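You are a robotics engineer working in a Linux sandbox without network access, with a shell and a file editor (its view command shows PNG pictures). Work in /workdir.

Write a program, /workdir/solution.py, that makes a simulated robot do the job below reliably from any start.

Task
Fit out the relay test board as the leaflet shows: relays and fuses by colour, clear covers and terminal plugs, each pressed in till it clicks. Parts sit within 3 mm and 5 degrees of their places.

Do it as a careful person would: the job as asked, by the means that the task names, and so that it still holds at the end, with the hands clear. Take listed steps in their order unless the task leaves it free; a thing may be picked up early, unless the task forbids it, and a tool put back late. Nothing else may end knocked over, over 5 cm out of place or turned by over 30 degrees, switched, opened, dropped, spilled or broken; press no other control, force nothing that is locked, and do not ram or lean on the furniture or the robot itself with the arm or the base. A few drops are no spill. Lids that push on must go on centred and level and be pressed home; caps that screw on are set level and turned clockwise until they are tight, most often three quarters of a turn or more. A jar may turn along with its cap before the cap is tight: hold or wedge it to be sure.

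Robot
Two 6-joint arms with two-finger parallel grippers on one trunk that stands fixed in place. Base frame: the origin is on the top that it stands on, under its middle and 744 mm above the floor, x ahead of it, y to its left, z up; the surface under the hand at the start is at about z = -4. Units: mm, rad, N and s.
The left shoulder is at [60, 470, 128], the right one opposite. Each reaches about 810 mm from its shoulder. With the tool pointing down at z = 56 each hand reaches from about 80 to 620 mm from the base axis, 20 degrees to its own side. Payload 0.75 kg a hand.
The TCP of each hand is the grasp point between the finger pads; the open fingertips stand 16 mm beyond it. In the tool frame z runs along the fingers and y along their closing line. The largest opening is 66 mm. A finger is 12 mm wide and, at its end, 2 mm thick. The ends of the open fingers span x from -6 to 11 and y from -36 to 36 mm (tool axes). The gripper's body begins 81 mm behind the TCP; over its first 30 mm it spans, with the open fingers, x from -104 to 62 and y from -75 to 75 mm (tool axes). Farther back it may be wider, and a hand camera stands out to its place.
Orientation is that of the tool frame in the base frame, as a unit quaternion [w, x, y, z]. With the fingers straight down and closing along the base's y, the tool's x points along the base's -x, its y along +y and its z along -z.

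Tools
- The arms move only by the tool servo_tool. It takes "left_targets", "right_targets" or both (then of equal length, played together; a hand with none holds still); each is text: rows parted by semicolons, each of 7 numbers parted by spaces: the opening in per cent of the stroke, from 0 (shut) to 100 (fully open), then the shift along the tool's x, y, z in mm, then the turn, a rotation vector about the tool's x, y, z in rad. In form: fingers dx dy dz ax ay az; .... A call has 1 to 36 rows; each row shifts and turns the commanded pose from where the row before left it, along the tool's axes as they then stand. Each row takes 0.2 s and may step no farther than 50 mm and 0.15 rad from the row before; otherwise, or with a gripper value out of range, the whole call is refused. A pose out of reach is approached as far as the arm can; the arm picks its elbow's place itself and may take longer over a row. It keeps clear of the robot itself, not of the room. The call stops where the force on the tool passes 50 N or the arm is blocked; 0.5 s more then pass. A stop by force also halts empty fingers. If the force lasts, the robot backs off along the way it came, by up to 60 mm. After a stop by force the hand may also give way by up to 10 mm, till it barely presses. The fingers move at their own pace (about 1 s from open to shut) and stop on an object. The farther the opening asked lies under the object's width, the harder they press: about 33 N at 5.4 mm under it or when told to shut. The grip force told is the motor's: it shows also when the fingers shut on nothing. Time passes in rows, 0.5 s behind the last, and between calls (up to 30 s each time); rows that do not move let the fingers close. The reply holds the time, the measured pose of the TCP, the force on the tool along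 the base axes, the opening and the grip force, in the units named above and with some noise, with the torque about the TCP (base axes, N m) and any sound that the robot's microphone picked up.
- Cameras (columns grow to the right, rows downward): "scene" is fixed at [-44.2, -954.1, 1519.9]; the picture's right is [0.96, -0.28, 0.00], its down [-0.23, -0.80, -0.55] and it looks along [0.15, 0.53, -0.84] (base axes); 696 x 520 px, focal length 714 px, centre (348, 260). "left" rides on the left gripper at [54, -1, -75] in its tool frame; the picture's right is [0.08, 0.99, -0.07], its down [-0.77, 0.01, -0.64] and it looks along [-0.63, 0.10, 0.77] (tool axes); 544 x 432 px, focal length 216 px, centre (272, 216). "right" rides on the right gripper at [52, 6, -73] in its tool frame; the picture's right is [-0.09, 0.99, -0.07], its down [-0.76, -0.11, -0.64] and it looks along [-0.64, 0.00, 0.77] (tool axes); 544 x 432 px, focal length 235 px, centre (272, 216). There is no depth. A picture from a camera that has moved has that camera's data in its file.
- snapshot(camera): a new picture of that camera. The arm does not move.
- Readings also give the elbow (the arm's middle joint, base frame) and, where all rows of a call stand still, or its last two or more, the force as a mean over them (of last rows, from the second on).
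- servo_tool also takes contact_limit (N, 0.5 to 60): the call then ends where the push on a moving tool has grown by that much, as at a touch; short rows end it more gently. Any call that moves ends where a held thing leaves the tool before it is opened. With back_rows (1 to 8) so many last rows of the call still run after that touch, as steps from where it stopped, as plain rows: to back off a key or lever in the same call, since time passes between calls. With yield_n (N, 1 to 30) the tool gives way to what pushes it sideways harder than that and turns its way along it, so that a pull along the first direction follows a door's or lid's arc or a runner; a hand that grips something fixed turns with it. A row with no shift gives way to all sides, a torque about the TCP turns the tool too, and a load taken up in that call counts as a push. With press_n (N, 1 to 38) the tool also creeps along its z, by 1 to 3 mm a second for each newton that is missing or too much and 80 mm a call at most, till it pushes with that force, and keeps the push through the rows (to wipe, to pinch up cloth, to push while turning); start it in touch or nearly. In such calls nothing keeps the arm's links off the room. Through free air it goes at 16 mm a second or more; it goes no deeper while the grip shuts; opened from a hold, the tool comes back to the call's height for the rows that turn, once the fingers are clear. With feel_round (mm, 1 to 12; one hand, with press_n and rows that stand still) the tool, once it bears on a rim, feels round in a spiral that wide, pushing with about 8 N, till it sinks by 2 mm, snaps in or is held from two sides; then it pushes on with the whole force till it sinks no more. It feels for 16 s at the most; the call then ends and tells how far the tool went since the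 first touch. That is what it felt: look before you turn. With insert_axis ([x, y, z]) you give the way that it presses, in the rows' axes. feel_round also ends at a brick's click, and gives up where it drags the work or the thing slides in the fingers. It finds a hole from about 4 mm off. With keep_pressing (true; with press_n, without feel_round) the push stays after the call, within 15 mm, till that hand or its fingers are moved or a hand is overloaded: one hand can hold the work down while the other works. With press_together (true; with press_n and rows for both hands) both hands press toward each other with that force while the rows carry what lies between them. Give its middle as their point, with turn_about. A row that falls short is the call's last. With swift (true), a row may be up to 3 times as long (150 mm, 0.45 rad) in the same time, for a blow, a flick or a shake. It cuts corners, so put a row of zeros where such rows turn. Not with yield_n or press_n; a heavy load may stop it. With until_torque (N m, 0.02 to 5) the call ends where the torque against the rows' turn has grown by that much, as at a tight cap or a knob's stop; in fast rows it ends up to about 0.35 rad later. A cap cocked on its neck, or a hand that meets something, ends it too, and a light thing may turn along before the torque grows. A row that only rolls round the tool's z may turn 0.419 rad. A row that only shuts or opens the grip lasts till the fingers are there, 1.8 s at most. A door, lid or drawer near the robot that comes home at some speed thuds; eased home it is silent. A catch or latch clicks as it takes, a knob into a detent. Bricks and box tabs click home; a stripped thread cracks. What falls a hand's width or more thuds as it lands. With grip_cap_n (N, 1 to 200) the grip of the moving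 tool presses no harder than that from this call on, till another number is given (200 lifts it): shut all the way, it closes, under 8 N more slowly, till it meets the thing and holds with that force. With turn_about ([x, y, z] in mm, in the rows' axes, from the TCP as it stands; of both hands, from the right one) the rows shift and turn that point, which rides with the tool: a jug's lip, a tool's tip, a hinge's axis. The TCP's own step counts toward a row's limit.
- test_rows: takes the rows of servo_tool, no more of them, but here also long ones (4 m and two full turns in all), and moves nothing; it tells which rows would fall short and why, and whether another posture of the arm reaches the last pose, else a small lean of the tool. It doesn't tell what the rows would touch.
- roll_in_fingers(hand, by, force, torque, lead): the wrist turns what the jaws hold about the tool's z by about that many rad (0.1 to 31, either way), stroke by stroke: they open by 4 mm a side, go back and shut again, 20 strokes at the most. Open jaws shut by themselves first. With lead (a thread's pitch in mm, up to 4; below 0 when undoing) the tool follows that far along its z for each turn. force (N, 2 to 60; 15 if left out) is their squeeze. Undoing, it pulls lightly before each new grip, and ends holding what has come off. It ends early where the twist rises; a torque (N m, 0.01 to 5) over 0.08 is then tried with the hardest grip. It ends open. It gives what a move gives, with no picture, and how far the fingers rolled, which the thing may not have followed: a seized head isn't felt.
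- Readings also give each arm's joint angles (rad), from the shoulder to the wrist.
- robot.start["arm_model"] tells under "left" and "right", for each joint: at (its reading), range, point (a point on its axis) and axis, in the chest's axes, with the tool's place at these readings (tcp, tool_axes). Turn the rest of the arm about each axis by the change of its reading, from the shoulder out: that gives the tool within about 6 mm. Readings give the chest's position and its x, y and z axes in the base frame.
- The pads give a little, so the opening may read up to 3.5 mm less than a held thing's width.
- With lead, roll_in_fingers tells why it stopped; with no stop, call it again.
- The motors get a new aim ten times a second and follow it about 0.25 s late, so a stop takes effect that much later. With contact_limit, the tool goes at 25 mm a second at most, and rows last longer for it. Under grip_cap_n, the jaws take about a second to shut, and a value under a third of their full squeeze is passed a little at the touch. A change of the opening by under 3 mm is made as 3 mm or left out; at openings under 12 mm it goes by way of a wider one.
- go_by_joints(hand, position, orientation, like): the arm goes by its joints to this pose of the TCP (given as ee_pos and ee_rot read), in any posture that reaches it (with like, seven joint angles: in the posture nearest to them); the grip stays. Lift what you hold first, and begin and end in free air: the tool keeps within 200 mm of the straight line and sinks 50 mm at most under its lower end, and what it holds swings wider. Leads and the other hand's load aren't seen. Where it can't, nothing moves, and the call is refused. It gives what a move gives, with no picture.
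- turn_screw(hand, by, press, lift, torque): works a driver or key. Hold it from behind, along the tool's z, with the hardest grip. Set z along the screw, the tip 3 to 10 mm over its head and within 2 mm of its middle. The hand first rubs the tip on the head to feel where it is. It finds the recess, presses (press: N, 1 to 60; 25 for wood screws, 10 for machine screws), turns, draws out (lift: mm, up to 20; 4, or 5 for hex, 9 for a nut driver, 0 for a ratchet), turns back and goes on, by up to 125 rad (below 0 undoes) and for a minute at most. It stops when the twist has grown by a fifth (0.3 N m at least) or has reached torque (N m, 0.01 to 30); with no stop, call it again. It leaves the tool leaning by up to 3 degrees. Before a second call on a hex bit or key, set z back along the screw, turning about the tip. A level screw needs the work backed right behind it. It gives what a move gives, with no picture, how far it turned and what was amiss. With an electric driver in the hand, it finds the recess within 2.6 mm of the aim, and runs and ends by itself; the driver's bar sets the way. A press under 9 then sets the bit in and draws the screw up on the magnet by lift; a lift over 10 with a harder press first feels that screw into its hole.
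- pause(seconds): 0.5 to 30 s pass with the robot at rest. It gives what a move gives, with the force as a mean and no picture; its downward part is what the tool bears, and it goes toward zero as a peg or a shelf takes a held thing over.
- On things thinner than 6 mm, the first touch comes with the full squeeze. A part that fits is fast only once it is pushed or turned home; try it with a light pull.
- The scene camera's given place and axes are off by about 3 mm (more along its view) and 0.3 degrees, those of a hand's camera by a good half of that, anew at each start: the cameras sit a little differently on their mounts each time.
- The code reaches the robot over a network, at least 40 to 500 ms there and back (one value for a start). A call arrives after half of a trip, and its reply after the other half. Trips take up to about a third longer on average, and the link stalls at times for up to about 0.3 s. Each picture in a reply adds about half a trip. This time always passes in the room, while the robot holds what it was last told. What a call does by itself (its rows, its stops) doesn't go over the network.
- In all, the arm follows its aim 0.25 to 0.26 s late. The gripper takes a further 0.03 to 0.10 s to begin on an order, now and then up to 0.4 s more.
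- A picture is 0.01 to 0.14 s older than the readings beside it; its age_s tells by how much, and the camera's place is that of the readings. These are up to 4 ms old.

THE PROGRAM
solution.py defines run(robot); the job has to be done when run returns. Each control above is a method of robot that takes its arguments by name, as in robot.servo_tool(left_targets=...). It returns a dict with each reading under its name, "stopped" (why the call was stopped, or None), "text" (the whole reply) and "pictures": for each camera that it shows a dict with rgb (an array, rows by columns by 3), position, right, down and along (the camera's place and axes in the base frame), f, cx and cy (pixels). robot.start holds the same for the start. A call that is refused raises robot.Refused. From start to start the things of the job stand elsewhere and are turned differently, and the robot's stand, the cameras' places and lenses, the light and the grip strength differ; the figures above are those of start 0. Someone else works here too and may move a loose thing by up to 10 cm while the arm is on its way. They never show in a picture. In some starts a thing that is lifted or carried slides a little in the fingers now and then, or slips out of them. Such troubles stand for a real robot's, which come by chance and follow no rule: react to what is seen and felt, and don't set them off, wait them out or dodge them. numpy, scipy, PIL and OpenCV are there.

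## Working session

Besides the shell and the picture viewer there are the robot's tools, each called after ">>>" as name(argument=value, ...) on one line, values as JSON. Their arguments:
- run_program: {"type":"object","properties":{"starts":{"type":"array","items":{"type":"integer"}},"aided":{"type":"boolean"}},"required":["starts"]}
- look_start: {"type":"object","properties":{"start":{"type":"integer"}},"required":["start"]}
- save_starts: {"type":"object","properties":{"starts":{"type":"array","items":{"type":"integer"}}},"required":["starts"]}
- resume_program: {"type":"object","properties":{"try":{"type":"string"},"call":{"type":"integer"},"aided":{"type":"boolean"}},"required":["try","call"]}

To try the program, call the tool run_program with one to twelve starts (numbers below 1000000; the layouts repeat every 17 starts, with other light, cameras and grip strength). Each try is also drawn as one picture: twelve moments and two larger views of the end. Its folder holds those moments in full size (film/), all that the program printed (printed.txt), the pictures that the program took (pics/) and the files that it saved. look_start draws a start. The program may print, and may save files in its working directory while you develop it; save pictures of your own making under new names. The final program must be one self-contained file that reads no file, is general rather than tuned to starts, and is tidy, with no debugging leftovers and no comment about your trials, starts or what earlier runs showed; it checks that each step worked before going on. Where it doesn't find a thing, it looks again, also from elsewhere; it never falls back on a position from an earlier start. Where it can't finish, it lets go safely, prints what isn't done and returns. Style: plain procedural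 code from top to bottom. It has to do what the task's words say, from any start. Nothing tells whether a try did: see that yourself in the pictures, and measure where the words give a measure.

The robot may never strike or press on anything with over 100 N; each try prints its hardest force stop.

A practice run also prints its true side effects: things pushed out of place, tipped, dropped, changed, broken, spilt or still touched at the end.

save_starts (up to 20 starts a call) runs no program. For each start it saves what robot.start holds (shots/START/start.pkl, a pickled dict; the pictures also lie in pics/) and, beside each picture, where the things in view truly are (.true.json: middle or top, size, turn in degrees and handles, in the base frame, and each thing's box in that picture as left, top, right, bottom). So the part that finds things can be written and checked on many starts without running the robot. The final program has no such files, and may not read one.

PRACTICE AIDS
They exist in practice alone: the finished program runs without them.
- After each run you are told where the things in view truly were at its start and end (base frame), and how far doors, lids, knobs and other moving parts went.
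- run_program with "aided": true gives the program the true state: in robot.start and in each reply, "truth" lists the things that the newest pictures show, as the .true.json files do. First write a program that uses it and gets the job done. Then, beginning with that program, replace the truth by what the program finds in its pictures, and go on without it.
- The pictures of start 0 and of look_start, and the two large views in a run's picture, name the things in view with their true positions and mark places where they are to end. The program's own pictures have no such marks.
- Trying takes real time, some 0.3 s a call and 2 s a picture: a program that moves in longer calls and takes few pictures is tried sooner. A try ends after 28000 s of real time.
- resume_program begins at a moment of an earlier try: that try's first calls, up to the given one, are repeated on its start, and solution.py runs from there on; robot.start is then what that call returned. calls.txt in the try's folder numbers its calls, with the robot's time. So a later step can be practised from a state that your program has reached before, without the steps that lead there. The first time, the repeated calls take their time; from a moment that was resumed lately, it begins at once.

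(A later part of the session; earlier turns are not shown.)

```bash
cd /workdir && cat src/e_board.py src/f_parts.py
```

```text
# ---------------------------------------------------------------- the cameras and the board

def fingers_at(pose, width):
    return [(mesh(blade_faces(width) + knuckle_faces(width)), pose)]


def mount_camera(arm):
    """Finds where the hand's camera truly sits, from how it sees the fingers."""
    picture = arm["robot"].start["pictures"][arm["side"]]
    arm["tints"] = tints_of(picture)
    view = view_of(picture, arm["tints"])
    view["pose"] = inverse(arm["pose"]) @ view["pose"]
    blades, knuckles = mesh(blade_faces(arm["width"])), [(mesh(knuckle_faces(arm["width"])), np.eye(4))]
    fits = [fit(view, blades, np.eye(4), spread(2.5, 0.01), knuckles, frame((x, 0, 0)), (9, 5, 3)) for x in (-3, 0, 3)]
    best = max(fits, key=lambda found: found["quality"])
    arm["eye"] = inverse(best["pose"]) @ view["pose"] if best["quality"] > 0.55 else view["pose"]


def located(arm, view):
    """The view, placed by what is known of the arm's errors."""
    tool = true_pose(arm, view["joints"], arm["error"])
    return dict(view, pose=tool @ arm["eye"], fingers=fingers_at(tool, view["width"]))


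def look(arm):
    picture = arm["robot"].snapshot(camera=arm["side"])["pictures"][arm["side"]]
    return located(arm, dict(view_of(picture, arm["tints"]), joints=arm["joints"], width=arm["width"]))


def search(view, shape, guesses, reach, firmness, others=(), keep=3):
    """Slides each guess to its best place, fits the most likely ones and gives the best fit."""
    slid = sorted((slide(view, shape, guess, reach) for guess in guesses), key=lambda result: -result[1])
    fits = []
    for pose, match in slid[:keep]:
        found = fit(view, shape, pose, firmness, others, reaches=(7, 4, 3))
        fits.append(dict(found, shape=shape, score=found["quality"] + match))
    return max(fits, key=lambda found: found["score"])


def spot_board(view, shape):
    """The board, wherever it lies between the arms and however it is turned."""
    maps = [from_above(view, image, 22) for image in paint_maps(view)]
    plan = dict(PLAN, maps=np.array([image - cv2.blur(image, (11, 11)) for image in maps]))
    slid = [slide(plan, shape, frame((300, 0, 15)) @ about("z", yaw), 36) for yaw in range(0, 360, 8)]
    fits = []
    for rough, _ in sorted(slid, key=lambda result: -result[1])[:3]:
        sight = rough[:3, 3] - view["pose"][:3, 3]
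        guesses = [frame(sight * far) @ rough @ about("z", yaw) for far in (-0.08, 0, 0.08) for yaw in (-4, 0, 4)]
        fits.append(search(view, shape, guesses, 12, spread(20, 5), keep=2))
    best = max(fits, key=lambda found: found["quality"])["pose"]
    pitch = (CHANNELS[0] - CHANNELS[1]) * shape["size"]
    fits = [fit(view, shape, best @ frame((0, shift * pitch, 0)), spread(20, 5)) for shift in (-1, 0, 1)]
    return max(fits, key=lambda found: found["quality"] * found["support"])


def calibrate(job):
    """Solves for the board's place, the size of things and the joints' errors from all sightings of the board."""
    arms = list(job["arms"].values())
    doubt = np.radians([0.4, 0.8, 1.2, 2.5, 2.5, 2.5, 0.01, 0.5, 0.6, 0.6, 0.6, 0.01])

    def misses(x):
        board, errors = frame(x[:3], about("z", x[3])), x[5:].reshape(2, 12)
        result = [(errors / doubt).ravel(), [(x[4] - 1) / 0.08, (x[2] - 15) / 10]]
        for arm, error in zip(arms, errors):
            for joints, seen, weight in arm["sightings"]:
                camera = true_pose(arm, joints, error) @ arm["eye"]
                result.append(weight @ gap(camera @ frame(seen[:3, 3] * x[4], seen), board))
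        return np.concatenate(result)

    first = np.r_[job["board"][:3, 3], heading(job["board"]), job["size"], arms[0]["error"], arms[1]["error"]]
    x = least_squares(misses, first, loss="soft_l1", f_scale=2, x_scale="jac", max_nfev=25).x
    job["board"], job["size"] = frame(x[:3], about("z", x[3])), x[4]
    for arm, error in zip(arms, x[5:].reshape(2, 12)):
        arm["error"], arm["pose"] = error, true_pose(arm, arm["joints"], error)
    debug("calibrate", x[:5], np.degrees(x[5:11]), np.degrees(x[17:23]), np.abs(misses(x)[26:]).max())


def note_sighting(job, arm, view, found):
    seen = inverse(view["pose"]) @ found["pose"]
    covariance = 4 * np.linalg.inv(found["information"] + 1e-3 * np.eye(6)) + np.linalg.inv(spread(0.6, 0.2))
    weight = np.linalg.inv(np.linalg.cholesky(covariance))
    arm["sightings"].append((view["joints"], frame(seen[:3, 3] / job["size"], seen), weight))
    job.setdefault("board", found["pose"])
    calibrate(job)


# ---------------------------------------------------------------- finding the parts
# seat: x and z of a fitted part on the board. rims: how far above that its foot meets an edge.
# period: the turn after which it is the same again. sure: the score from which a sighting counts.
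# grips: for fingers that close along its y and along its x, the tips' x and z and the width to clear.

KINDS = {
    "relay": {"faces": relay_faces, "colours": ("blue", "yellow"), "seat": (38.6, 4.65), "rims": (6.5,),
              "period": 360, "sure": 0.85, "grips": ((-3.6, 19, 24.5), (-0.5, 20, 31))},
    "cover": {"faces": cover_faces, "colours": ("clear",), "seat": (38.6, 11.15), "rims": (33, 5.8),
              "period": 180, "sure": 1.2, "grips": ((0, 22, 33), (0, 22, 39))},
    "fuse": {"faces": fuse_faces, "colours": ("blue", "red"), "seat": (-5.7, 2.2), "rims": (11.3,),
             "period": 180, "sure": 0.72, "grips": ((0, 19, 29), (0, 21, 9))},
    "plug": {"faces": plug_faces, "colours": ("green",), "seat": (-44.3, 2.3), "rims": (15, 8.5),
             "period": 360, "sure": 0.97, "grips": ((1, 15, 24), (0, 19, 16.6))}}


def rests_of(shape):
    """The ways a part can rest on a flat top, upright first, each with its middle over the origin."""
    turns = [about("x", 0), about("y", 90), about("y", -90), about("x", 90), about("x", -90), about("x", 180)]
    corners = np.vstack([shape["corners"], np.zeros(3)])
    middle = (corners.min(0) + corners.max(0)) / 2
    return [frame(-np.r_[carry(turn, middle)[:2], carry(turn, corners)[:, 2].min()]) @ turn for turn in turns]


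def middle_of(part):
    return carry(part["pose"], (0, 0, 0.6 * part["shape"]["corners"][:, 2].max()))


def fixtures(job, board=None):
    """The board and what has been fitted to it, as (mesh, pose) pairs."""
    if "plate" not in job:
        return []
    board = job["board"] if board is None else board
    return [(job["plate"], board)] + [(seat["shape"], board @ seat["place"]) for seat in job["seats"] if seat["done"]]


def turned(pose, point, degrees):
    return frame(point) @ about("z", degrees) @ frame(-point) @ pose


def share_in_view(view, part):
    at = project(view, carry(part["pose"], part["shape"]["corners"][ConvexHull(part["shape"]["corners"]).vertices]))
    return sample(np.float32(~view["hidden"]), at[None], cv2.BORDER_CONSTANT).mean()


def best_turn(view, shape, pose, period, reach, firmness):
    """The best fit of a shape near this pose, however it is turned about the upright."""
    pivot = middle_of({"shape": shape, "pose": pose})
    found = search(view, shape, [turned(pose, pivot, yaw) for yaw in range(0, period, 30)], reach, firmness, keep=2)
    for yaws in (range(0, period, 90), range(15, period, 15)):
        if found["quality"] > 0.1:
            guesses = [turned(found["pose"], middle_of(found), yaw) for yaw in yaws]
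            found = max(found, search(view, shape, guesses, 2, firmness), key=lambda result: result["score"])
    return found


def identify(job, view, point, colour, toppled):
    """The part of this colour that the view shows at a point, if any."""
    view = window(view, point, 55)
    reach = (14 if colour == "clear" else 9) * view["f"] / np.linalg.norm(point - view["pose"][:3, 3])
    raised = on_board(job, point)
    parts = []
    for kind, facts in KINDS.items():
        if colour not in facts["colours"]:
            continue
        shape = job["shapes"][kind, colour]
        for number, rest in enumerate(rests_of(shape)[:6 if toppled and kind != "cover" else 1]):
            height = middle_of({"shape": shape, "pose": rest})[2]
            ground = job["board"][2, 3] + 8 if raised else job["floor"]
            place = ray_to_height(view, project(view, point), ground + height) - (0, 0, height)
            firmness = spread((6, 6, 8), (10, 10, 12)) if number or raised else spread((6, 6, 3), (2, 2, 12))
            found = best_turn(view, shape, frame(place) @ rest, 360 if number else facts["period"], reach, firmness)
            if found["score"] > facts["sure"] - 0.1 * toppled and share_in_view(view, found) > 0.7:
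                parts.append({"kind": kind, "colour": colour, "shape": shape, "pose": found["pose"],
                              "score": found["score"] - 0.04 * (number > 0), "seen": 1})
    return max(parts, key=lambda part: part["score"], default=None)


def on_board(job, point):
    return np.all(np.abs(carry(inverse(job["board"]), point)[..., :2]) < np.array([69, 117]) * job["size"], -1)


def spot_parts(job, view, around, radius, toppled=False):
    """The loose parts that a view shows within this distance of a point."""
    maps = paint_maps(view)
    shown, _, paints, _ = draw(view, fixtures(job), 1)
    level = job["floor"] + 24
    sight = unit(CELLS + (0, 0, level) - view["pose"][:3, 3])
    near = (np.linalg.norm(CELLS[..., :2] - around[:2], axis=2) < radius) & (sight[..., 2] < -0.6)
    parts = []
    for colour in ("yellow", "red", "blue", "green", "clear"):
        known = np.isin(paints[shown], [PAINTS.index(colour), PAINTS.index("clear")]) if toppled else shown >= 0
        image = maps[PAINTS.index(colour)] * ~(view["hidden"] | bare_bench(view) | grown(known, 4))
        tried = ~near
        for _ in range(9):
            plan = cv2.GaussianBlur(from_above(view, image, level), (0, 0), 2.4 if colour == "clear" else 1) * ~tried
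            if plan.max() < (0.5 if colour in ("clear", "green") else 0.17):
                break
            point = CELLS[np.unravel_index(plan.argmax(), plan.shape)] + (0, 0, level)
            tried |= np.linalg.norm(CELLS[..., :2] - point[:2], axis=2) < 22
            part = identify(job, view, point, colour, toppled)
            if part:
                parts.append(part)
                image = image * ~grown(draw(view, [(part["shape"], part["pose"])], 1)[0] >= 0, 1)
    return parts


def apart(one, other):
    return np.linalg.norm((middle_of(one) - middle_of(other))[:2])


def note_parts(job, sighted):
    """Puts freshly sighted parts on the list, the best sighting of each, in place of what stood there."""
    fresh = []
    for part in sorted(sighted, key=lambda part: -part["score"]):
        twins = [other for other in fresh if apart(part, other) < 22]
        if twins:
            twins[0]["seen"] += 1
        else:
            fresh.append(part)
    job["parts"] = fresh + [old for old in job["parts"] if all(apart(old, part) > 22 for part in fresh)]
    return fresh


def forget(job, part):
    job["parts"] = [other for other in job["parts"] if other is not part]


def face_front(view, part):
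    """Turns a plug's pose round if the side towards the camera doesn't show the wire holes as it should."""
    side = unit(carry(inverse(part["pose"]), view["pose"][:3, 3]) - (0, 0, 15))[0]
    spots = [[(8.3 * np.sign(side), y, z) for y in (-7.8, 0, 7.8) for z in levels] for levels in ((14, 16.5), (21, 23))]
    at = project(view, carry(part["pose"], np.array(spots) * part["shape"]["size"]))
    holes, plain = np.median(tone(sample(view["rgb"], at))[..., 1], 1)
    debug("holes", side, holes, plain)
    if abs(side) > 0.33 and (holes > 0.68 * plain) != (side < 0):
        part["pose"] = part["pose"] @ about("z", 180)


def grown(mask, by):
    return cv2.dilate(np.uint8(mask), np.ones((2 * by + 1,) * 2, np.uint8)) > 0


def bare_bench(view):
    """Where the view shows the bench itself."""
    hues, bench = tone(cv2.blur(view["rgb"], (3, 3)))[..., 1:], view["bench"]
    along = hues @ bench / (bench @ bench)
    return (along > 0.5) & (np.linalg.norm(hues - along[..., None] * bench, axis=2) < 0.3 * np.linalg.norm(bench) * along)
```

```bash
cd /workdir && cat src/g_plan.py src/i_run.py
```

```text
# ---------------------------------------------------------------- keeping clear of things

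CELL = 2.0
CORNER = np.array([-77.5, -647.5])
SWAY = np.vstack([circle(0, 0, radius, 8) for radius in (0, 1.5, 3.5, 6)])
HEADROOM = 62


def survey_clutter(job, views):
    """Maps how tall things may stand: space is free wherever some view sees the bare bench through it."""
    levels = job["floor"] + np.arange(0, 240, 10)
    free, seen = np.zeros((len(levels), *CELLS.shape[:2]), bool), np.zeros(CELLS.shape[:2], bool)
    for view in views:
        paint_maps(view)
        bare = np.uint8(~grown(view["hidden"] | ~bare_bench(view), 1))
        seen |= from_above(view, np.uint8(~view["hidden"]), job["floor"]) > 0
        free |= np.array([from_above(view, bare, z) > 0 for z in levels])
    heights = np.float32(10 * np.cumprod(~free, 0).sum(0) * seen)
    job["bare"] = ~grown(~free[0] | on_board(job, CELLS), 8)
    places = [project(PLAN, middle_of(part)).astype(int) for part in job["parts"] if part["seen"] > 1 or part["score"] > 1]
    for one in places:
        for other in places:
            if np.linalg.norm(one - other) < 27:
                cv2.line(heights, one, other, 0, 23)
    own_foot = (CELLS[..., 0] < 185) & (np.abs(CELLS[..., 1]) > 340)
    heights[grown(on_board(job, CELLS), 3) | own_foot] = 0
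    heights = cv2.dilate(cv2.erode(heights, np.ones((3, 3))), cv2.getStructuringElement(cv2.MORPH_ELLIPSE, (9, 9)))
    job["clutter"] = job["floor"] - 7 + 1.05 * cv2.resize(heights[::-1], None, fx=5 / CELL, fy=5 / CELL)


def relief(job, without=None):
    """The height of everything on the bench but one part."""
    things = fixtures(job) + [(part["shape"], part["pose"]) for part in job["parts"] if part is not without]
    tops = []
    for shape, pose in things:
        corners = carry(pose, shape["corners"])
        upward = np.flatnonzero(shape["normals"] @ pose[2, :3] > 0.2)
        tops += [corners[shape["first"][face]:][:shape["counts"][face]] for face in upward]
    heights = np.full_like(job["clutter"], -99)
    for top in sorted(tops, key=lambda top: top[:, 2].max()):
        outline = np.round(((top[:, :2] - CORNER) / CELL - 0.5) * 8).astype(np.int32)
        cv2.fillConvexPoly(heights, outline, float(top[:, 2].max()), shift=3)
    return np.maximum(heights, job["clutter"])


def outline_of(faces, spacing):
    """Points along all edges of a shape."""
    lines = [np.linspace(a, b, int(np.linalg.norm(a - b) / spacing) + 2)
             for face, _ in faces for a, b in zip(face, np.roll(face, 1, 0))]
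    return np.unique(np.vstack(lines).round(1), axis=0)


@lru_cache
def hand_outline(width):
    """The fingers, the rail, the camera, the bracket opposite it and the wrist."""
    body = [(-28, 28, 76, -108, -80), (30, 68, 15, -98, -66), (-106, -30, 24, -150, -106), (-38, 38, 38, -230, -108)]
    faces = knuckle_faces(width) + [face for measures in body for face in box(*measures, "finger")]
    return np.vstack([outline_of(blade_faces(width), 5), outline_of(faces, 14)])


def risk(heights, arm, joints, width, load=np.zeros((0, 3))):
    """How close the arm, its hand and what it holds come to things: 0 when clear, over 40 when they touch."""
    tool, _, places = forward(arm, joints + arm["error"][:6])
    links = np.vstack([np.linspace(places[1], places[2], 14), np.linspace(places[2], places[4], 14)])
    links = (links[:, None] + [(0, 0, -35), (22, 22, -30), (22, -22, -30), (-22, 22, -30), (-22, -22, -30)]).reshape(-1, 3)
    points = np.vstack([carry(true_pose(arm, joints, arm["error"]), np.vstack([hand_outline(round(width)), load])), links])
    points = points[points[:, 2] < 260]
    cells = ((points[:, :2] + SWAY[:, None] - CORNER) / CELL).astype(int).clip(0, np.array(heights.shape[::-1]) - 1)
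    depth = np.clip((heights[cells[..., 1], cells[..., 0]] - points[:, 2]) / 4, 0, 1)
    return depth.max(1, initial=0).reshape(4, 8).max(1) @ (30, 10, 4, 1) + 0.5 * depth.sum(1).mean()


def travel(job, arm, goal, load=np.zeros((0, 3))):
    """Swings the arm to a pose, raised on the way by as much as it takes to stay clear."""
    target = posture(arm, goal, 0.02)
    if target is None:
        return False
    for other in job["arms"].values():
        if other is not arm and not other.get("parked", True):
            park(job, other)
    arm["parked"] = False
    heights, ways = relief(job), []
    for lift in (0, 0.06, 0.13, 0.25, 0.4, 0.6):
        stops = [joints - (0, lift * (forward(arm, joints)[0][2, 3] < 250), 0, 0, 0, 0) for joints in (arm["joints"], target)]
        stops = [arm["joints"], *stops, target] if lift else stops
        path = [joints for a, b in zip(stops, stops[1:]) for joints in swing(arm, a, b)]
        danger = sum(risk(heights + 8, arm, joints, max(arm["width"], arm["opening"]), load) for joints in path[2:-2])
        ways.append((danger + 20 * lift, path))
        if danger < 1:
            break
    debug("travel", arm["side"], goal[:3, 3], [round(way[0]) for way in ways])
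    return send(arm, led(arm, min(ways, key=lambda way: way[0])[1]), free=True)


def tool_at(place, yaw=0, pitch=0):
    return frame(place) @ about("z", yaw) @ about("y", pitch) @ DOWN


def park(job, arm):
    travel(job, arm, tool_at((200, 380 * arm["sign"], 275)))
    arm["parked"] = True


def viewpoint(job, arm, target, distance, yaws, pitch):
    """A clear pose from which the hand's camera sees a point beside the fingers."""
    heights, poses = relief(job), []
    across = np.cross(unit((target - arm["points"][0]) * (1, 1, 0)), (0, 0, 1))
    for farther, lean, yaw in product((0, 40, 90, 150), (0, 12, 24, 36), yaws):
        sight = carry(arm["eye"], (distance + farther) * unit(np.array([0, -0.42, 1])))
        pose = frame(target, rotation(across * np.radians(lean))) @ tool_at((0, 0, 0), yaw, pitch) @ frame(-sight)
        cost = farther / 10 + lean / 8
        joints = posture(arm, pose) if all(cost < other for other, _ in poses) else None
        if joints is not None:
            poses.append((cost + risk(heights + 10, arm, joints, STROKE) + 0.2 * abs(joints[5] - arm["joints"][5]), pose))
    return min(poses, key=lambda choice: choice[0], default=(0, None))[1]


def look_at(job, arm, target, distance, yaws=(0, 90, -90), pitch=-10):
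    pose = viewpoint(job, arm, target, distance, yaws, pitch)
    arm["opening"] = STROKE
    return look(arm) if pose is not None and travel(job, arm, pose) else None


# ---------------------------------------------------------------- choosing a grasp

PITCHES = (0, 12, -12, 22, -22, 32, -32, 45, -45, 90, -90, 135, -135, 180)


def hold_of(part, grasp):
    """The tool's pose in the part's frame, and the width that the fingers must clear."""
    yaw, pitch = grasp
    x, z, width = np.array(KINDS[part["kind"]]["grips"][yaw // 90 % 2]) * part["shape"]["size"]
    return tool_at((x, 0, z), yaw, pitch) @ frame(-TIP), width


def grasps_at(job, part, pose):
    """For each arm and grasp that can hold the part at this pose: its cost and the opening to use."""
    heights, choices = relief(job, part), {}
    for arm, grasp in product(job["arms"].values(), product((0, 90, 180, 270), PITCHES)):
        hold, width = hold_of(part, grasp)
        lean = tilt(pose @ hold @ DOWN)
        joints = posture(arm, pose @ hold) if lean < 56 else None
        if joints is not None and posture(arm, up(HEADROOM) @ pose @ hold, 0.04) is not None:
            cost = (lean / 20) ** 2 + (0, 1.5, 0.7, 1.5)[grasp[0] // 90] + 60 * max(0.8 - joints[2], 0) ** 2
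            choices[arm["side"], grasp] = min((cost + extra + risk(heights, arm, joints, width + spare), width + spare)
                                              for spare, extra in ((13, 0), (9, 1), (6, 4)))
    return choices


def cheapest(here, there):
    """The cost of the best grasp that works at both places, and that grasp."""
    return min(((here[key][0] + there[key][0], key) for key in here if key in there), default=(np.inf, None))


def resting_places(job, part):
    """Poses in which the part could be put down, to be taken afresh."""
    free = [*job["vacated"], *(CELLS[::6, ::6][job["bare"][::6, ::6]] + (0, 0, job["floor"] - 4))]
    others = [middle_of(other) for other in job["parts"] if other is not part]
    spots = []
    for spot in sorted(free, key=lambda spot: np.linalg.norm(spot - (middle_of(part) + job["board"][:3, 3]) / 2)):
        if len(spots) < 4 and 90 < spot[0] < 440 and all(np.linalg.norm((spot - other)[:2]) > 50 for other in others):
            if all(np.linalg.norm(spot - other) > 100 for other in spots):
                spots.append(spot)
    rests = [rest for rest in rests_of(part["shape"]) if tilt(rest) < tilt(part["pose"]) - 45
             or rest[2, :3] @ part["pose"][2, :3] > 0.7]
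    return [frame(spot) @ about("z", yaw) @ rest for rest in rests for spot in spots for yaw in range(0, 360, 45)]


def plan_move(job, part, seat, here):
    """Where to take a part next: straight to its seat, or else to a place from which that works better."""
    there = grasps_at(job, part, job["board"] @ seat["place"])
    if KINDS[part["kind"]]["period"] == 180:
        ends = [(seat["place"], there), (seat["place"] @ about("z", 180),
                                         {(side, ((yaw + 180) % 360, pitch)): value for (side, (yaw, pitch)), value in there.items()})]
    else:
        ends = [(seat["place"], there)]
    moves = [(*cheapest(here, there), there, place, None) for place, there in ends]
    for pose in resting_places(job, part):
        if min(move[0] for move in moves) < 45:
            break
        between = grasps_at(job, part, pose)
        cost, key = cheapest(here, between)
        onward = min(150 + tilt(pose), *(cheapest(between, there)[0] for _, there in ends))
        moves.append((cost + 20 + onward, key, between, None, pose))
    cost, key, there, place, rest = min(moves, key=lambda move: move[0])
    if key is None:
        return None
    debug("plan", cost, key, here[key], there[key], "seat" if rest is None else rest[:3, 3], len(moves))
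    return {"arm": job["arms"][key[0]], "grasp": key[1], "take": here[key][1], "leave": there[key][1],
            "place": place, "rest": rest, "cost": cost}


# ---------------------------------------------------------------- the job

SURVEY = ((180, 290, 0, 15), (410, 340, 0, 15), (400, 200, -90, -15), (230, 110, -70, -10),
          (270, 130, 75, -10), (300, 280, 0, 15))
STEPS = (("relay", "blue"), ("relay", "yellow"), ("cover", "clear"), ("fuse", "blue"), ("fuse", "red"), ("plug", "green"))


def survey(job):
    """Looks over the bench from high up with both hands; gives the views, or None if no board shows."""
    views = []
    for arm in job["arms"].values():
        mount_camera(arm)
    for arm in sorted(job["arms"].values(), key=lambda arm: -abs(arm["pose"][1, 3])):
        park(job, arm)
    for arm in job["arms"].values():
        for x, y, yaw, pitch in SURVEY:
            travel(job, arm, tool_at((x, y * arm["sign"], 255), yaw * arm["sign"], pitch))
            views.append((arm, look(arm)))
    for arm, view in views[2:4] + views[8:10] + views:
        if len(arm["sightings"]) < 2 and "searched" not in view:
            view["searched"] = True
            view = located(arm, view)
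            found = spot_board(view, mesh(board_faces(), job["size"]))
            debug("spot", found["quality"], found["support"])
            if found["quality"] > 0.4 and found["support"] > 60:
                note_sighting(job, arm, view, found)
    return views if "board" in job else None


def take_stock(job, views):
    """Finds the parts and whatever else stands on the bench in the survey's views."""
    job["floor"] = job["board"][2, 3] - 14.5 * job["size"]
    job["shapes"] = {(kind, colour): mesh(facts["faces"](colour), job["size"])
                     for kind, facts in KINDS.items() for colour in facts["colours"]}
    job["plate"], job["parts"] = mesh(board_faces(), job["size"]), []
    views = [(arm, located(arm, view)) for arm, view in views]
    note_parts(job, [part for arm, view in views for part in spot_parts(job, view, np.array([270, 300 * arm["sign"]]), 300)])
    survey_clutter(job, [view for _, view in views])
    debug("stock", len(job["parts"]), [(p["kind"], p["seen"], round(p["score"], 2)) for p in job["parts"]])


def study_board(job):
    """Views the board closely from several sides, to calibrate both arms and read the seats' colour labels."""
    labels = [(kind, y) for kind in ("relay", "fuse") for y in CHANNELS]
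    warmth = np.zeros(len(labels))
    for arm in list(job["arms"].values())[::-1]:
        for distance, yaw, pitch in ((215, 0, -25), (170, 0, 5), (160, -75, 0), (160, 75, 10)):
            target = carry(job["board"], (0, 20 * arm["sign"], 0))
            view = look_at(job, arm, target, distance, [heading(job["board"]) + yaw * arm["sign"]], pitch)
            if view is None:
                continue
            plate = mesh(board_faces(), job["size"])
            found = search(view, plate, [job["board"]], 20, spread(8, 3))
            if found["quality"] < 0.42:
                found = spot_board(view, plate)
            debug("study", found["quality"], found["support"])
            if found["quality"] > 0.4:
                marks = mesh([face for kind, y in labels for face in label_faces(kind, y, "white")], job["size"])
                shown = draw(view, [(marks, found["pose"]), (plate, found["pose"])] + view["fingers"], 1)[0]
                warmth += [tone(view["rgb"][shown == number])[:, 2].sum() for number in range(len(labels))]
                note_sighting(job, arm, view, found)
    debug("labels", warmth)
    return {label: KINDS[label[0]]["colours"][int(warm > 0)] for label, warm in zip(labels, warmth)}


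def lay_out_seats(job, labels):
    marks = [face for (kind, y), colour in labels.items() for face in label_faces(kind, y, colour)]
    job["plate"] = mesh(board_faces() + marks, job["size"])
    for (kind, facts), (number, y) in product(KINDS.items(), enumerate(CHANNELS, 1)):
        colour = labels.get((kind, y), facts["colours"][0])
        job["seats"].append({"name": "%s %s %d" % (colour, kind, number), "kind": kind, "colour": colour, "done": False,
                             "shape": job["shapes"][kind, colour],
                             "place": frame(np.insert(facts["seat"], 1, y) * job["size"])})


def main(robot):
    job = {"arms": {side: arm_of(robot, side) for side in ("left", "right")}, "size": 1.0,
           "parts": [], "seats": [], "vacated": [], "clutter": np.full((650, 375), 150, np.float32)}
    views = survey(job)
    if views is None:
        print("Nothing is done: the board was not found.")
        return
    take_stock(job, views)
    labels = study_board(job)
    take_stock(job, views)
    lay_out_seats(job, labels)
    SAVE(job)
    for step in STEPS:
        seats = [seat for seat in job["seats"] if (seat["kind"], seat["colour"]) == step]
        side = sum(part["pose"][1, 3] for part in job["parts"] if part["kind"] == step[0])
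        for seat in sorted(seats, key=lambda seat: seat["place"][1, 3] * side):
            fill(job, seat)
    for arm in job["arms"].values():
        park(job, arm)
    missing = [seat["name"] for seat in job["seats"] if not seat["done"]]
    print("Not fitted: " + ", ".join(missing) if missing else "All parts are fitted.")
```

```bash
cd /workdir && cat src/h_work.py dev/rec.py dev/build.py dev/pm.py dev/sh.py
```

```text
# ---------------------------------------------------------------- taking a part

def nearer_arm(job, point):
    return job["arms"]["left" if point[1] > 0 else "right"]


def inspect(job, part):
    """Takes a close look at a part and its neighbours; gives the part as it stands now, if it is still there."""
    point = middle_of(part)
    toppled = tilt(part["pose"]) > 12 or on_board(job, point)
    view = look_at(job, nearer_arm(job, point), point, 175, heading(part["pose"]) + np.array([0, 180]), -16)
    forget(job, part)
    if view is None:
        return None
    for fresh in note_parts(job, spot_parts(job, view, point, 85, toppled)):
        if apart(fresh, part) < 22 and (fresh["kind"], fresh["colour"]) == (part["kind"], part["colour"]):
            if part["kind"] == "plug":
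                face_front(view, fresh)
            return fresh
    return None


def look_for(job, seat, places):
    """Looks at one place after another till a part for this seat shows that wasn't known."""
    known = parts_for(job, seat)
    for number, place in enumerate(places):
        point = np.r_[place[:2], job["floor"] + 20]
        view = look_at(job, nearer_arm(job, point), point, 240, ((0,), (90, -90))[number % 2])
        if view is not None:
            note_parts(job, spot_parts(job, view, point, 160, toppled=True))
            if any(all(apart(part, other) > 22 for other in known) for part in parts_for(job, seat)):
                return


def parts_for(job, seat):
    return [part for part in job["parts"] if part["shape"] is seat["shape"]]


def holding(arm):
    return arm["opening"] == 0 and arm["width"] > 3


def see_held(view, arm, part, others=()):
    """Measures how the part sits in the fingers."""
    view = window(view, carry(arm["pose"], TIP), 50)
    firmness = spread((3, 0.5, 3), (1, 5, 4 if part["kind"] == "relay" else 1.5), arm["pose"])
    prior = arm["pose"] @ part["gripped"]
    found = fit(view, part["shape"], prior, firmness, others, arm["pose"] @ part["held"])
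    if found["quality"] < 0.8 * part["clarity"]:
        slips = [frame(TIP + (x, 0, z)) @ about("y", pitch) @ frame(-TIP)
                 for x, z, pitch in product((0, -4, 4), (0, -4, 4, 8), (0, -12, 12))]
        fits = [fit(view, part["shape"], pose, firmness, others) for pose in arm["pose"] @ np.array(slips) @ part["gripped"]]
        found = max(found, *fits, key=lambda result: result["quality"])
    part["pose"], part["clarity"] = found["pose"], found["quality"]
    part["held"] = inverse(arm["pose"]) @ part["pose"]


def take(job, part, move):
    """Grips the part and lifts it; false if it isn't in the fingers afterwards."""
    arm, (hold, width) = move["arm"], hold_of(part, move["grasp"])
    above = carry(part["pose"], part["shape"]["corners"])[:, 2].max() - carry(part["pose"] @ hold, TIP)[2] + 9
    arm["opening"] = min(width + 22, STROKE)
    if not travel(job, arm, up(HEADROOM) @ part["pose"] @ hold):
        return False
    arm["opening"] = move["take"]
    for height in (above, above, above, 0, 0, 0):
        miss = gap(arm["pose"], up(height) @ part["pose"] @ hold)
        if np.linalg.norm(miss[:3] * (1, 1, 0.3 if height else 1)) > (3.5 if height else 1.8):
            if not glide(arm, up(height) @ part["pose"] @ hold, 8, free=height > 0):
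                return False
            view = window(look(arm), middle_of(part), 55)
            found = search(view, part["shape"], [part["pose"]], 15 if height else 3, spread((4, 4, 2), (2, 2, 4)))
            debug("near", height, found["quality"], found["score"], gap(part["pose"], found["pose"])[:3],
                  gap(up(height) @ found["pose"] @ hold, arm["pose"])[:3], arm["force"], TRUTH(found["pose"]))
            if found["score"] < 0.55 * KINDS[part["kind"]]["sure"]:
                return False
            if found["quality"] > 0.22:
                part["pose"] = found["pose"]
    grip(arm, 0)
    debug("grip", arm["width"], width)
    if not -6 < arm["width"] - width < 2.5:
        grip(arm, max(move["take"], arm["width"] + 6))
        return False
    forget(job, part)
    part["held"] = inverse(arm["pose"]) @ part["pose"]
    squared = gap(part["held"], inverse(hold)) * (0, 1, 0, 1, 0, part["kind"] != "relay")
    part["gripped"], part["clarity"] = nudged(part["held"], squared), 0.4
    if not glide(arm, up(HEADROOM) @ arm["pose"], 8) or not holding(arm):
        return False
    see_held(look(arm), arm, part)
    debug("held", part["clarity"], gap(inverse(hold), part["held"]) * (1, 1, 1, 57, 57, 57), TRUTH(part["pose"]))
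    return True


def let_go(arm, opening):
    relax(arm)
    grip(arm, max(opening, arm["width"] + 6))
    glide(arm, up(HEADROOM) @ arm["pose"], 8)


def put_down(job, arm, part, rest, opening):
    """Stands or lays the part on a free spot."""
    goal = rest @ inverse(part["held"])
    if travel(job, arm, up(HEADROOM) @ goal, load_of(part)) and glide(arm, up(6) @ goal):
        glide(arm, up(-2) @ goal, 3, free=False)
    if holding(arm):
        job["parts"].append(dict(part, pose=arm["pose"] @ part["held"]))
        let_go(arm, opening)
        return True
    return False


def load_of(part):
    corners = part["shape"]["corners"][::3]
    return carry(part["held"], np.vstack([corners, corners * (1, 1, 0)]))


# ---------------------------------------------------------------- fitting a part

def see_board(job, view, part):
    """Where the board shows in a view taken close to it."""
    others = fixtures(job)[1:] + [(part["shape"], part["pose"])] * (part["kind"] != "cover")
    found = fit(view, job["plate"], job["board"], spread(2, 0.7), others)
    debug("   board", found["quality"], found["support"], gap(job["board"], found["pose"]) * (1, 1, 1, 57, 57, 57))
    return found["pose"] if found["quality"] > 0.3 else job["board"]


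def gauge(job, arm, part, place):
    """Looks at the held part over its seat; gives the seat's pose and the part's offset from it."""
    view = look(arm)
    part["pose"] = arm["pose"] @ part["held"]
    board = see_board(job, view, part)
    see_held(view, arm, part, fixtures(job, board))
    offset = gap(np.eye(4), inverse(board @ place) @ part["pose"])
    debug("gauge", offset * (1, 1, 1, 57, 57, 57), "q", part["clarity"], "held", gap(part["gripped"], part["held"]) * (1, 1, 1, 57, 57, 57),
          "F", arm["force"], arm["clicked"], TRUTH(part["pose"]))
    return board @ place, offset


def lower_in(job, arm, part, place):
    """Guides the part's foot past each rim of its seat; gives its offset then, or None if it didn't go in."""
    seat, offset = gauge(job, arm, part, place)
    for rim in np.array(KINDS[part["kind"]]["rims"]) * job["size"]:
        for attempt in range(9):
            if arm["clicked"] or offset[2] < rim - 3:
                break
            if rim < 8 and offset[2] < rim + 0.5 and attempt and np.abs(offset[:2]).max() < 1.2:
                break
            astray = np.linalg.norm(offset[:2]) > 3 or np.linalg.norm(offset[3:]) > 0.07 or attempt == 5
            goal = seat @ up(rim + 3 if astray else max(rim - 5, 2)) @ inverse(part["held"])
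            glide(arm, goal, 4, free=astray)
            if not astray and offset[2] < rim + 1.5:
                wiggle(arm, 1 + 0.25 * attempt)
            if not holding(arm):
                return None
            seat, offset = gauge(job, arm, part, place)
        else:
            return None
    return offset


def insert(job, arm, part, place):
    """Carries the part to its seat and presses it in; true once it stands in the seat, clicked or not."""
    goal = job["board"] @ place @ inverse(part["held"])
    rim = KINDS[part["kind"]]["rims"][0] * job["size"]
    arm["clicked"] = False
    if not travel(job, arm, up(HEADROOM) @ job["board"] @ place @ inverse(part["planned"]), load_of(part)):
        return False
    for _ in range(3):
        if not glide(arm, up(rim + 6) @ goal, 8) or not holding(arm):
            return False
        offset = lower_in(job, arm, part, place)
        if offset is None:
            continue
        home = up(-offset[2]) @ arm["pose"]
        for newtons in (12, 24, 34, 42):
            if not arm["clicked"] and holding(arm):
                press(arm, home, newtons)
                debug("press", newtons, arm["force"], gap(home, arm["pose"])[:3], arm["clicked"], arm["width"])
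        relax(arm)
        if not holding(arm):
            return False
        seat, offset = gauge(job, arm, part, place)
        goal = seat @ inverse(part["held"])
        if arm["clicked"]:
            if np.abs(offset[:3]).max() > 1.8 or np.linalg.norm(offset[3:]) > 0.05:
                press(arm, goal, 8)
                gauge(job, arm, part, place)
            return True
    return False


def check_seat(job, arm, seat):
    """How far the part in a seat lies from its place, as the hand's camera sees it from where it is."""
    view = look(arm)
    part = dict(seat, pose=job["board"] @ seat["place"])
    board = see_board(job, view, part)
    found = fit(view, seat["shape"], board @ seat["place"], spread(2, 3), fixtures(job, board))
    offset = gap(np.eye(4), inverse(board @ seat["place"]) @ found["pose"])
    debug("check", found["quality"], offset * (1, 1, 1, 57, 57, 57), TRUTH(found["pose"]))
    return offset


def fill(job, seat):
    """Fits a part into this seat, starting afresh from what the cameras show whenever a step fails."""
    for _ in range(6):
        if not parts_for(job, seat):
            look_for(job, seat, [np.array((x, y)) for y in (250, -250, 0, 420, -420) for x in (200, 380)])
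        choices = parts_for(job, seat)
        if not choices:
            return
        there = grasps_at(job, choices[0], job["board"] @ seat["place"])
        chosen = min(choices, key=lambda part: min(cheapest(grasps_at(job, part, part["pose"]), there)[0], 99)
                     - 100 * on_board(job, middle_of(part)))
        debug("=== fill", seat["name"], TRUTH(chosen["pose"]))
        part = inspect(job, chosen)
        if part is None:
            look_for(job, seat, [middle_of(chosen)] * 2)
            continue
        move = plan_move(job, part, seat, grasps_at(job, part, part["pose"]))
        if move is None:
            continue
        arm, origin = move["arm"], part["pose"]
        part["planned"] = inverse(hold_of(part, move["grasp"])[0])
        if take(job, part, move):
            if part["kind"] in ("relay", "cover") and tilt(origin) < 10 and not on_board(job, origin[:3, 3]):
                job["vacated"].append(origin[:3, 3])
            if move["rest"] is not None:
                if put_down(job, arm, part, move["rest"], move["leave"]):
                    continue
            elif insert(job, arm, part, move["place"]):
                let_go(arm, move["leave"])
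                grip(arm, STROKE)
                check_seat(job, arm, seat)
                seat["done"] = True
                return
        where = arm["pose"][:3, 3]
        if holding(arm):
            glide(arm, up(45) @ arm["pose"], 8)
            if put_down(job, arm, part, origin, move["take"]):
                continue
        glide(arm, up(45) @ arm["pose"], 8)
        forget(job, part)
        look_for(job, seat, [where] * 2)


import pickle, time
np.set_printoptions(suppress=True,linewidth=250,precision=2,legacy='1.25')
LOG=[];THINGS=[];T0=time.time()
class Rec:
    def __init__(s,robot): s.r=robot; s.start=robot.start; s.Refused=robot.Refused; LOG.append(('start',robot.start))
    def __getattr__(s,name):
        def call(**kw):
            r=getattr(s.r,name)(**kw); c=dict(r); c['args']=kw
            if c.get('pictures'): c['pictures']={k:dict(p,rgb=cv2.imencode('.jpg',p['rgb'],[cv2.IMWRITE_JPEG_QUALITY,97,cv2.IMWRITE_JPEG_SAMPLING_FACTOR,cv2.IMWRITE_JPEG_SAMPLING_FACTOR_444])[1].tobytes()) for k,p in c['pictures'].items()}
            if c.get('truth') and name=='snapshot': THINGS[:]=c['truth']
            LOG.append(('snap' if name=='snapshot' else name,c))
            if name!='snapshot':
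                n=[l for l in r['text'].split('\n') if re.search('heard|reach|stop|left the|slip|short|block',l) and not l.startswith('truth')]
                if n or r['stopped']: debug('  !',r['stopped'],n)
            return r
        return call
def run(robot):
    try: main(Rec(robot))
    finally: debug('end',time.time()-T0,time.process_time());pickle.dump(LOG,open('log.pkl','wb'))
def debug(*a):
    with open('debug.txt','a') as f: print(len(LOG)-1,*[np.round(x,1) if isinstance(x,np.ndarray) else round(float(x),2) if isinstance(x,(float,np.floating)) else x for x in a],file=f)
def TRUTH(pose):
    T=[t for t in THINGS if 'tray' not in t['name']]
    if not T: return ''
    p=carry(pose,(0,0,17));T.sort(key=lambda t:np.linalg.norm(t['centre']-p));t=T[0]
    return 'T:%s %s y%d t%d'%(t['name'].split()[-1][:3],' '.join('%d'%v for v in t['centre']),wrapped(t['yaw']+90),t['tilt'])
def SAVE(job):
    j=dict(job,arms={s:{k:v for k,v in a.items() if k!='robot'} for s,a in job['arms'].items()});pickle.dump(j,open('job.pkl','wb'))
import sys,glob
F=sorted(glob.glob('/workdir/src/*.py'))
open('/workdir/solution.py','w').write(''.join(open(f).read() for f in F+['/workdir/dev/rec.py']+sys.argv[1:]))
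# parametric models + tools for measuring dims (dev only)
import pickle,sys,time,os,json
exec(''.join(open('/workdir/src/'+f).read() for f in sorted(os.listdir('/workdir/src'))))
np.set_printoptions(suppress=True,linewidth=200,precision=2)
exec(open('/workdir/dev/models.py').read())
def overlay(view,fits,scale=3,crop=None,rot=True,pad=12):
    im=np.clip(view['rgb'][...,::-1],0,1.2)**0.8*215
    im=cv2.resize(np.clip(im,0,255).astype(np.uint8),None,fx=scale,fy=scale,interpolation=cv2.INTER_CUBIC)
    allp=[]
    for r in fits:
        if 'edges' not in r: continue
        e=r['edges'];P=(project(view,carry(r['pose'],e['points']))+0.5)*scale-0.5;allp.append(P)
        for q,n,h in zip(P,e['outward'],e['hit']):
            t=n[::-1]*(1,-1)*scale*0.7
            cv2.line(im,tuple(np.round((q-t)*8).astype(int)),tuple(np.round((q+t)*8).astype(int)),(0,255,255) if h>0.3 else (255,0,255),1,cv2.LINE_AA,3)
    if crop is not None and allp:
        P=np.vstack(allp);c=(P.min(0)+P.max(0))/2
        im=cv2.getRectSubPix(im,(int(crop[0]*scale),int(crop[1]*scale)),(float(int(c[0])),float(int(c[1]))))
    return im[::-1,::-1].copy() if rot else im
def sheet(ims,cols,out='/workdir/tmp/a.png',labels=None):
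    h=max(i.shape[0] for i in ims);w=max(i.shape[1] for i in ims);rows=(len(ims)+cols-1)//cols
    M=np.zeros((rows*h,cols*w,3),np.uint8)
    for k,i in enumerate(ims):
        M[k//cols*h:k//cols*h+i.shape[0],k%cols*w:k%cols*w+i.shape[1]]=i
        if labels: cv2.putText(M,str(labels[k]),(k%cols*w+3,k//cols*h+13),0,0.45,(0,0,255),1)
    cv2.imwrite(out,M)
def refine_dims(builder,par,free,items,damp=1.0):
    """items: (view,fitresult,size,sigma). one GN step on dims with poses marginalised"""
    base=mesh(builder(par));dC=[]
    for k in free:
        q=dict(par);q[k]+=0.01;dC.append((mesh(builder(q))['corners']-base['corners'])/0.01)
    dC=np.array(dC);H=np.eye(len(free))*damp;g=np.zeros(len(free));rs=[]
    for view,r,size,sigma in items:
        e=r['edges'];pose=r['pose'];axes=view['pose'][:3,:3]
        arms=e['points']@pose[:3,:3].T;seen=(arms+pose[:3,3]-view['pose'][:3,3])@axes
        miss=e['aim']-np.sum((pixels(view,seen)-e['at'])*e['outward'],1)
        slope=np.c_[e['outward'],-np.sum(e['outward']*seen[:,:2],1)/seen[:,2]];slope=(slope*view['f']/seen[:,2:])@axes.T
        Jp=np.c_[slope,np.cross(arms,slope)]
        dP=dC[:,e['edge']]*(1-e['part'])+dC[:,base['following'][e['edge']]]*e['part']
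        Jd=np.einsum('knc,nc->nk',dP*size,slope@pose[:3,:3])
        w=e['weight']*e['hit']/(e['hit']+0.1)
        A=Jp.T@(Jp*w[:,None])+np.diag(sigma**-2.);B=Jp.T@(Jd*w[:,None]);S=np.linalg.solve(A,B)
        H+=Jd.T@(Jd*w[:,None])-B.T@S;g+=Jd.T@(w*miss)-S.T@(Jp.T@(w*miss));rs.append(np.sqrt(np.sum(w*miss**2)/w.sum()))
    d=np.linalg.solve(H,g);par=dict(par)
    for k,v in zip(free,d): par[k]+=1.3*v
    print('rms %.3f'%np.mean(rs),'q %.3f'%np.mean([i[1]['quality'] for i in items]),'maxstep %.2f'%np.abs(d).max(),free[np.abs(d).argmax()])
    return par
def load(run):
    L=pickle.load(open('/workdir/runs/%s/log.pkl'%run,'rb'));st=L[0][1]
    W={c:tints_of(p) for c,p in st['pictures'].items()};V=[];last=st
    for t,r in L:
        if t=='snap':
            for c,p in r['pictures'].items():
                v=view_of(p,W[c]);v['cam']=c;v['read']=last;v['truth']=r.get('truth');V.append(v)
        else: last=r
    return st,V
def pr(par): print({k:round(float(v),2) for k,v in par.items()})
sys.path.insert(0,'/workdir/dev');import kin
def truth_parts(things):
    out=[]
    for t in things:
        k=t['name'].split()[-1]
        if k in KIND: out.append((k,t['name'].split()[0],frame([*t['centre'][:2],t['centre'][2]-t['size'][2]/2],about('z',t['yaw']+90))))
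    return out

def debug(*a): print(*[np.round(x,2) if isinstance(x,(float,np.ndarray)) else x for x in a])
def shot(n):
    st=pickle.load(open('/workdir/shots/%d/start.pkl'%n,'rb'));T={}
    for c in ('scene','left','right'):
        for t in json.load(open('/workdir/shots/%d/pics/000_%s.true.json'%(n,c)))['things']: T[tuple(t['centre'])]=t
    return NS(start=st),list(T.values())
def replay(run):
    """calibrates from the first ten hand pictures of an experiment; gives job, {log index: view}"""
    L=pickle.load(open('/workdir/runs/%s/log.pkl'%run,'rb'));rb=NS(start=L[0][1]);V={}
    job={'arms':{s:arm_of(rb,s) for s in('left','right')},'size':1.0};n=0
    for a in job['arms'].values(): mount_camera(a);a['sightings']=[]
    g=globals();d=g['debug'];g['debug']=lambda *a:0
    for k,(t,r) in enumerate(L[1:],1):
        if t!='snap':
            if 'left_width' in r:
                for a in job['arms'].values(): take_readings(a,r)
            continue
        if r['args']['camera']=='scene': continue
        arm=job['arms'][r['args']['camera']];rb.snapshot=lambda camera:r;v=V[k]=look(arm);v['tool']=arm['pose'];v['truth']=r.get('truth');n+=1
        if n<=10:
            shape=mesh(board_p(BP),job['size'])
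            f=spot_board(v,shape) if not arm['sightings'] else search(v,shape,[job['board']],20,spread(8,3))
            if f['quality']>0.4: job.setdefault('board',f['pose']);note_sighting(job,arm,v,f);calibrate(job)
            v.pop('maps',None)
    g['debug']=d
    return job,V
def views(run):
    L=pickle.load(open('/workdir/runs/%s/log.pkl'%run,'rb'));rb=NS(start=L[0][1]);V={}
    job={'arms':{s:arm_of(rb,s) for s in('left','right')},'size':1.0}
    for a in job['arms'].values(): mount_camera(a);a['sightings']=[]
    for k,(t,r) in enumerate(L[1:],1):
        if t!='snap':
            if 'left_width' in r:
                for a in job['arms'].values(): take_readings(a,r)
        elif r['args']['camera']=='scene':
            p=r['pictures']['scene'];V[k]=view_of(p,tints_of(p));V[k].update(side='scene',truth=r.get('truth'))
        else:
            arm=job['arms'][r['args']['camera']];rb.snapshot=lambda camera:r;v=V[k]=look(arm);v.update(tool=arm['pose'],truth=r.get('truth'),side=arm['side'],joints=arm['joints'])
    return job,V
def surveyed(n):
    """calibrated job and views of run 012 (cached calibration)"""
    job,V=views('012_start%d'%n);c='/workdir/tmp/cal%d.pkl'%n;g=globals();d=g['debug'];g['debug']=lambda *a:0
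    W={s:[v for v in V.values() if v['side']==s] for s in('scene','left','right')}
    if not os.path.exists(c):
        Q=[]
        for s,arm in job['arms'].items():
            for i in (3,2,6,7,8,9):
                v=W[s][i];v['pose']=true_pose(arm,v['joints'],arm['error'])@arm['eye'];v['fingers']=fingers_at(v['pose']@inverse(arm['eye']),66)
                f=spot_board(v,mesh(board_faces(),job['size'])) if i<6 else search(v,mesh(board_p(BP),job['size']),[job['board']],20,spread(8,3));Q.append(f['quality']);v.pop('maps')
                if f['quality']>0.4: job.setdefault('board',f['pose']);note_sighting(job,arm,v,f);calibrate(job)
        print(n,np.array(Q),job['board'][:3,3],heading(job['board']),job['size'])
        pickle.dump((job['board'],job['size'],[a['error'] for a in job['arms'].values()]),open(c,'wb'))
    job['board'],job['size'],E=pickle.load(open(c,'rb'));g['debug']=d
    for (s,arm),e in zip(job['arms'].items(),E):
        arm['error']=e
        for v in W[s]: v['tool']=true_pose(arm,v['joints'],e);v['pose']=v['tool']@arm['eye'];v['fingers']=fingers_at(v['tool'],66)
    T={tuple(t['centre']):t for v in V.values() for t in v['truth']}
    return job,W,list(T.values())
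RUNS=[0,2,3,5,7,8,11,12,13,14,15,16]
def furnish(job):
    job.update(plate=mesh(board_p(BP),job['size']),seats=[],floor=job['board'][2,3]-14.5*job['size'],rests=1,shapes={(k,c):mesh(f['faces'](c),job['size']) for k,f in KINDS.items() for c in f['colours']})
# sh.py run cols scale idx... : montage of logged pictures (log indices, or 'all')
import sys,pickle,cv2,numpy as np
run,cols,sc=sys.argv[1],int(sys.argv[2]),float(sys.argv[3])
L=pickle.load(open('/workdir/runs/%s/log.pkl'%run,'rb'))
idx=[k for k,(t,r) in enumerate(L) if t=='snap']
if sys.argv[4]!='all':
    want=[]
    for a in sys.argv[4:]:
        lo,hi=(a.split('-')*2)[:2];want+=[k for k in idx if int(lo)<=k<=int(hi)]
    idx=want
ims=[]
for k in idx:
    for c,p in L[k][1]['pictures'].items():
        im=p['rgb']
        if isinstance(im,bytes): im=cv2.imdecode(np.frombuffer(im,np.uint8),1)
        im=im[...,::-1];im=im[::-1,::-1] if c!='scene' else im
        im=cv2.resize(np.ascontiguousarray(im),(int(544*sc),int(432*sc)),interpolation=cv2.INTER_AREA if sc<1 else cv2.INTER_CUBIC);cv2.putText(im,'%d%s'%(k,c[0]),(3,14),0,0.5,(0,255,255),1);ims.append(im)
while len(ims)%cols: ims.append(ims[0]*0)
cv2.imwrite('/workdir/tmp/a.png',np.vstack([np.hstack(ims[i:i+cols]) for i in range(0,len(ims),cols)]))
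```

```bash
cd /workdir && python dev/build.py && python -c "import solution"
```

```text
(no output)
```

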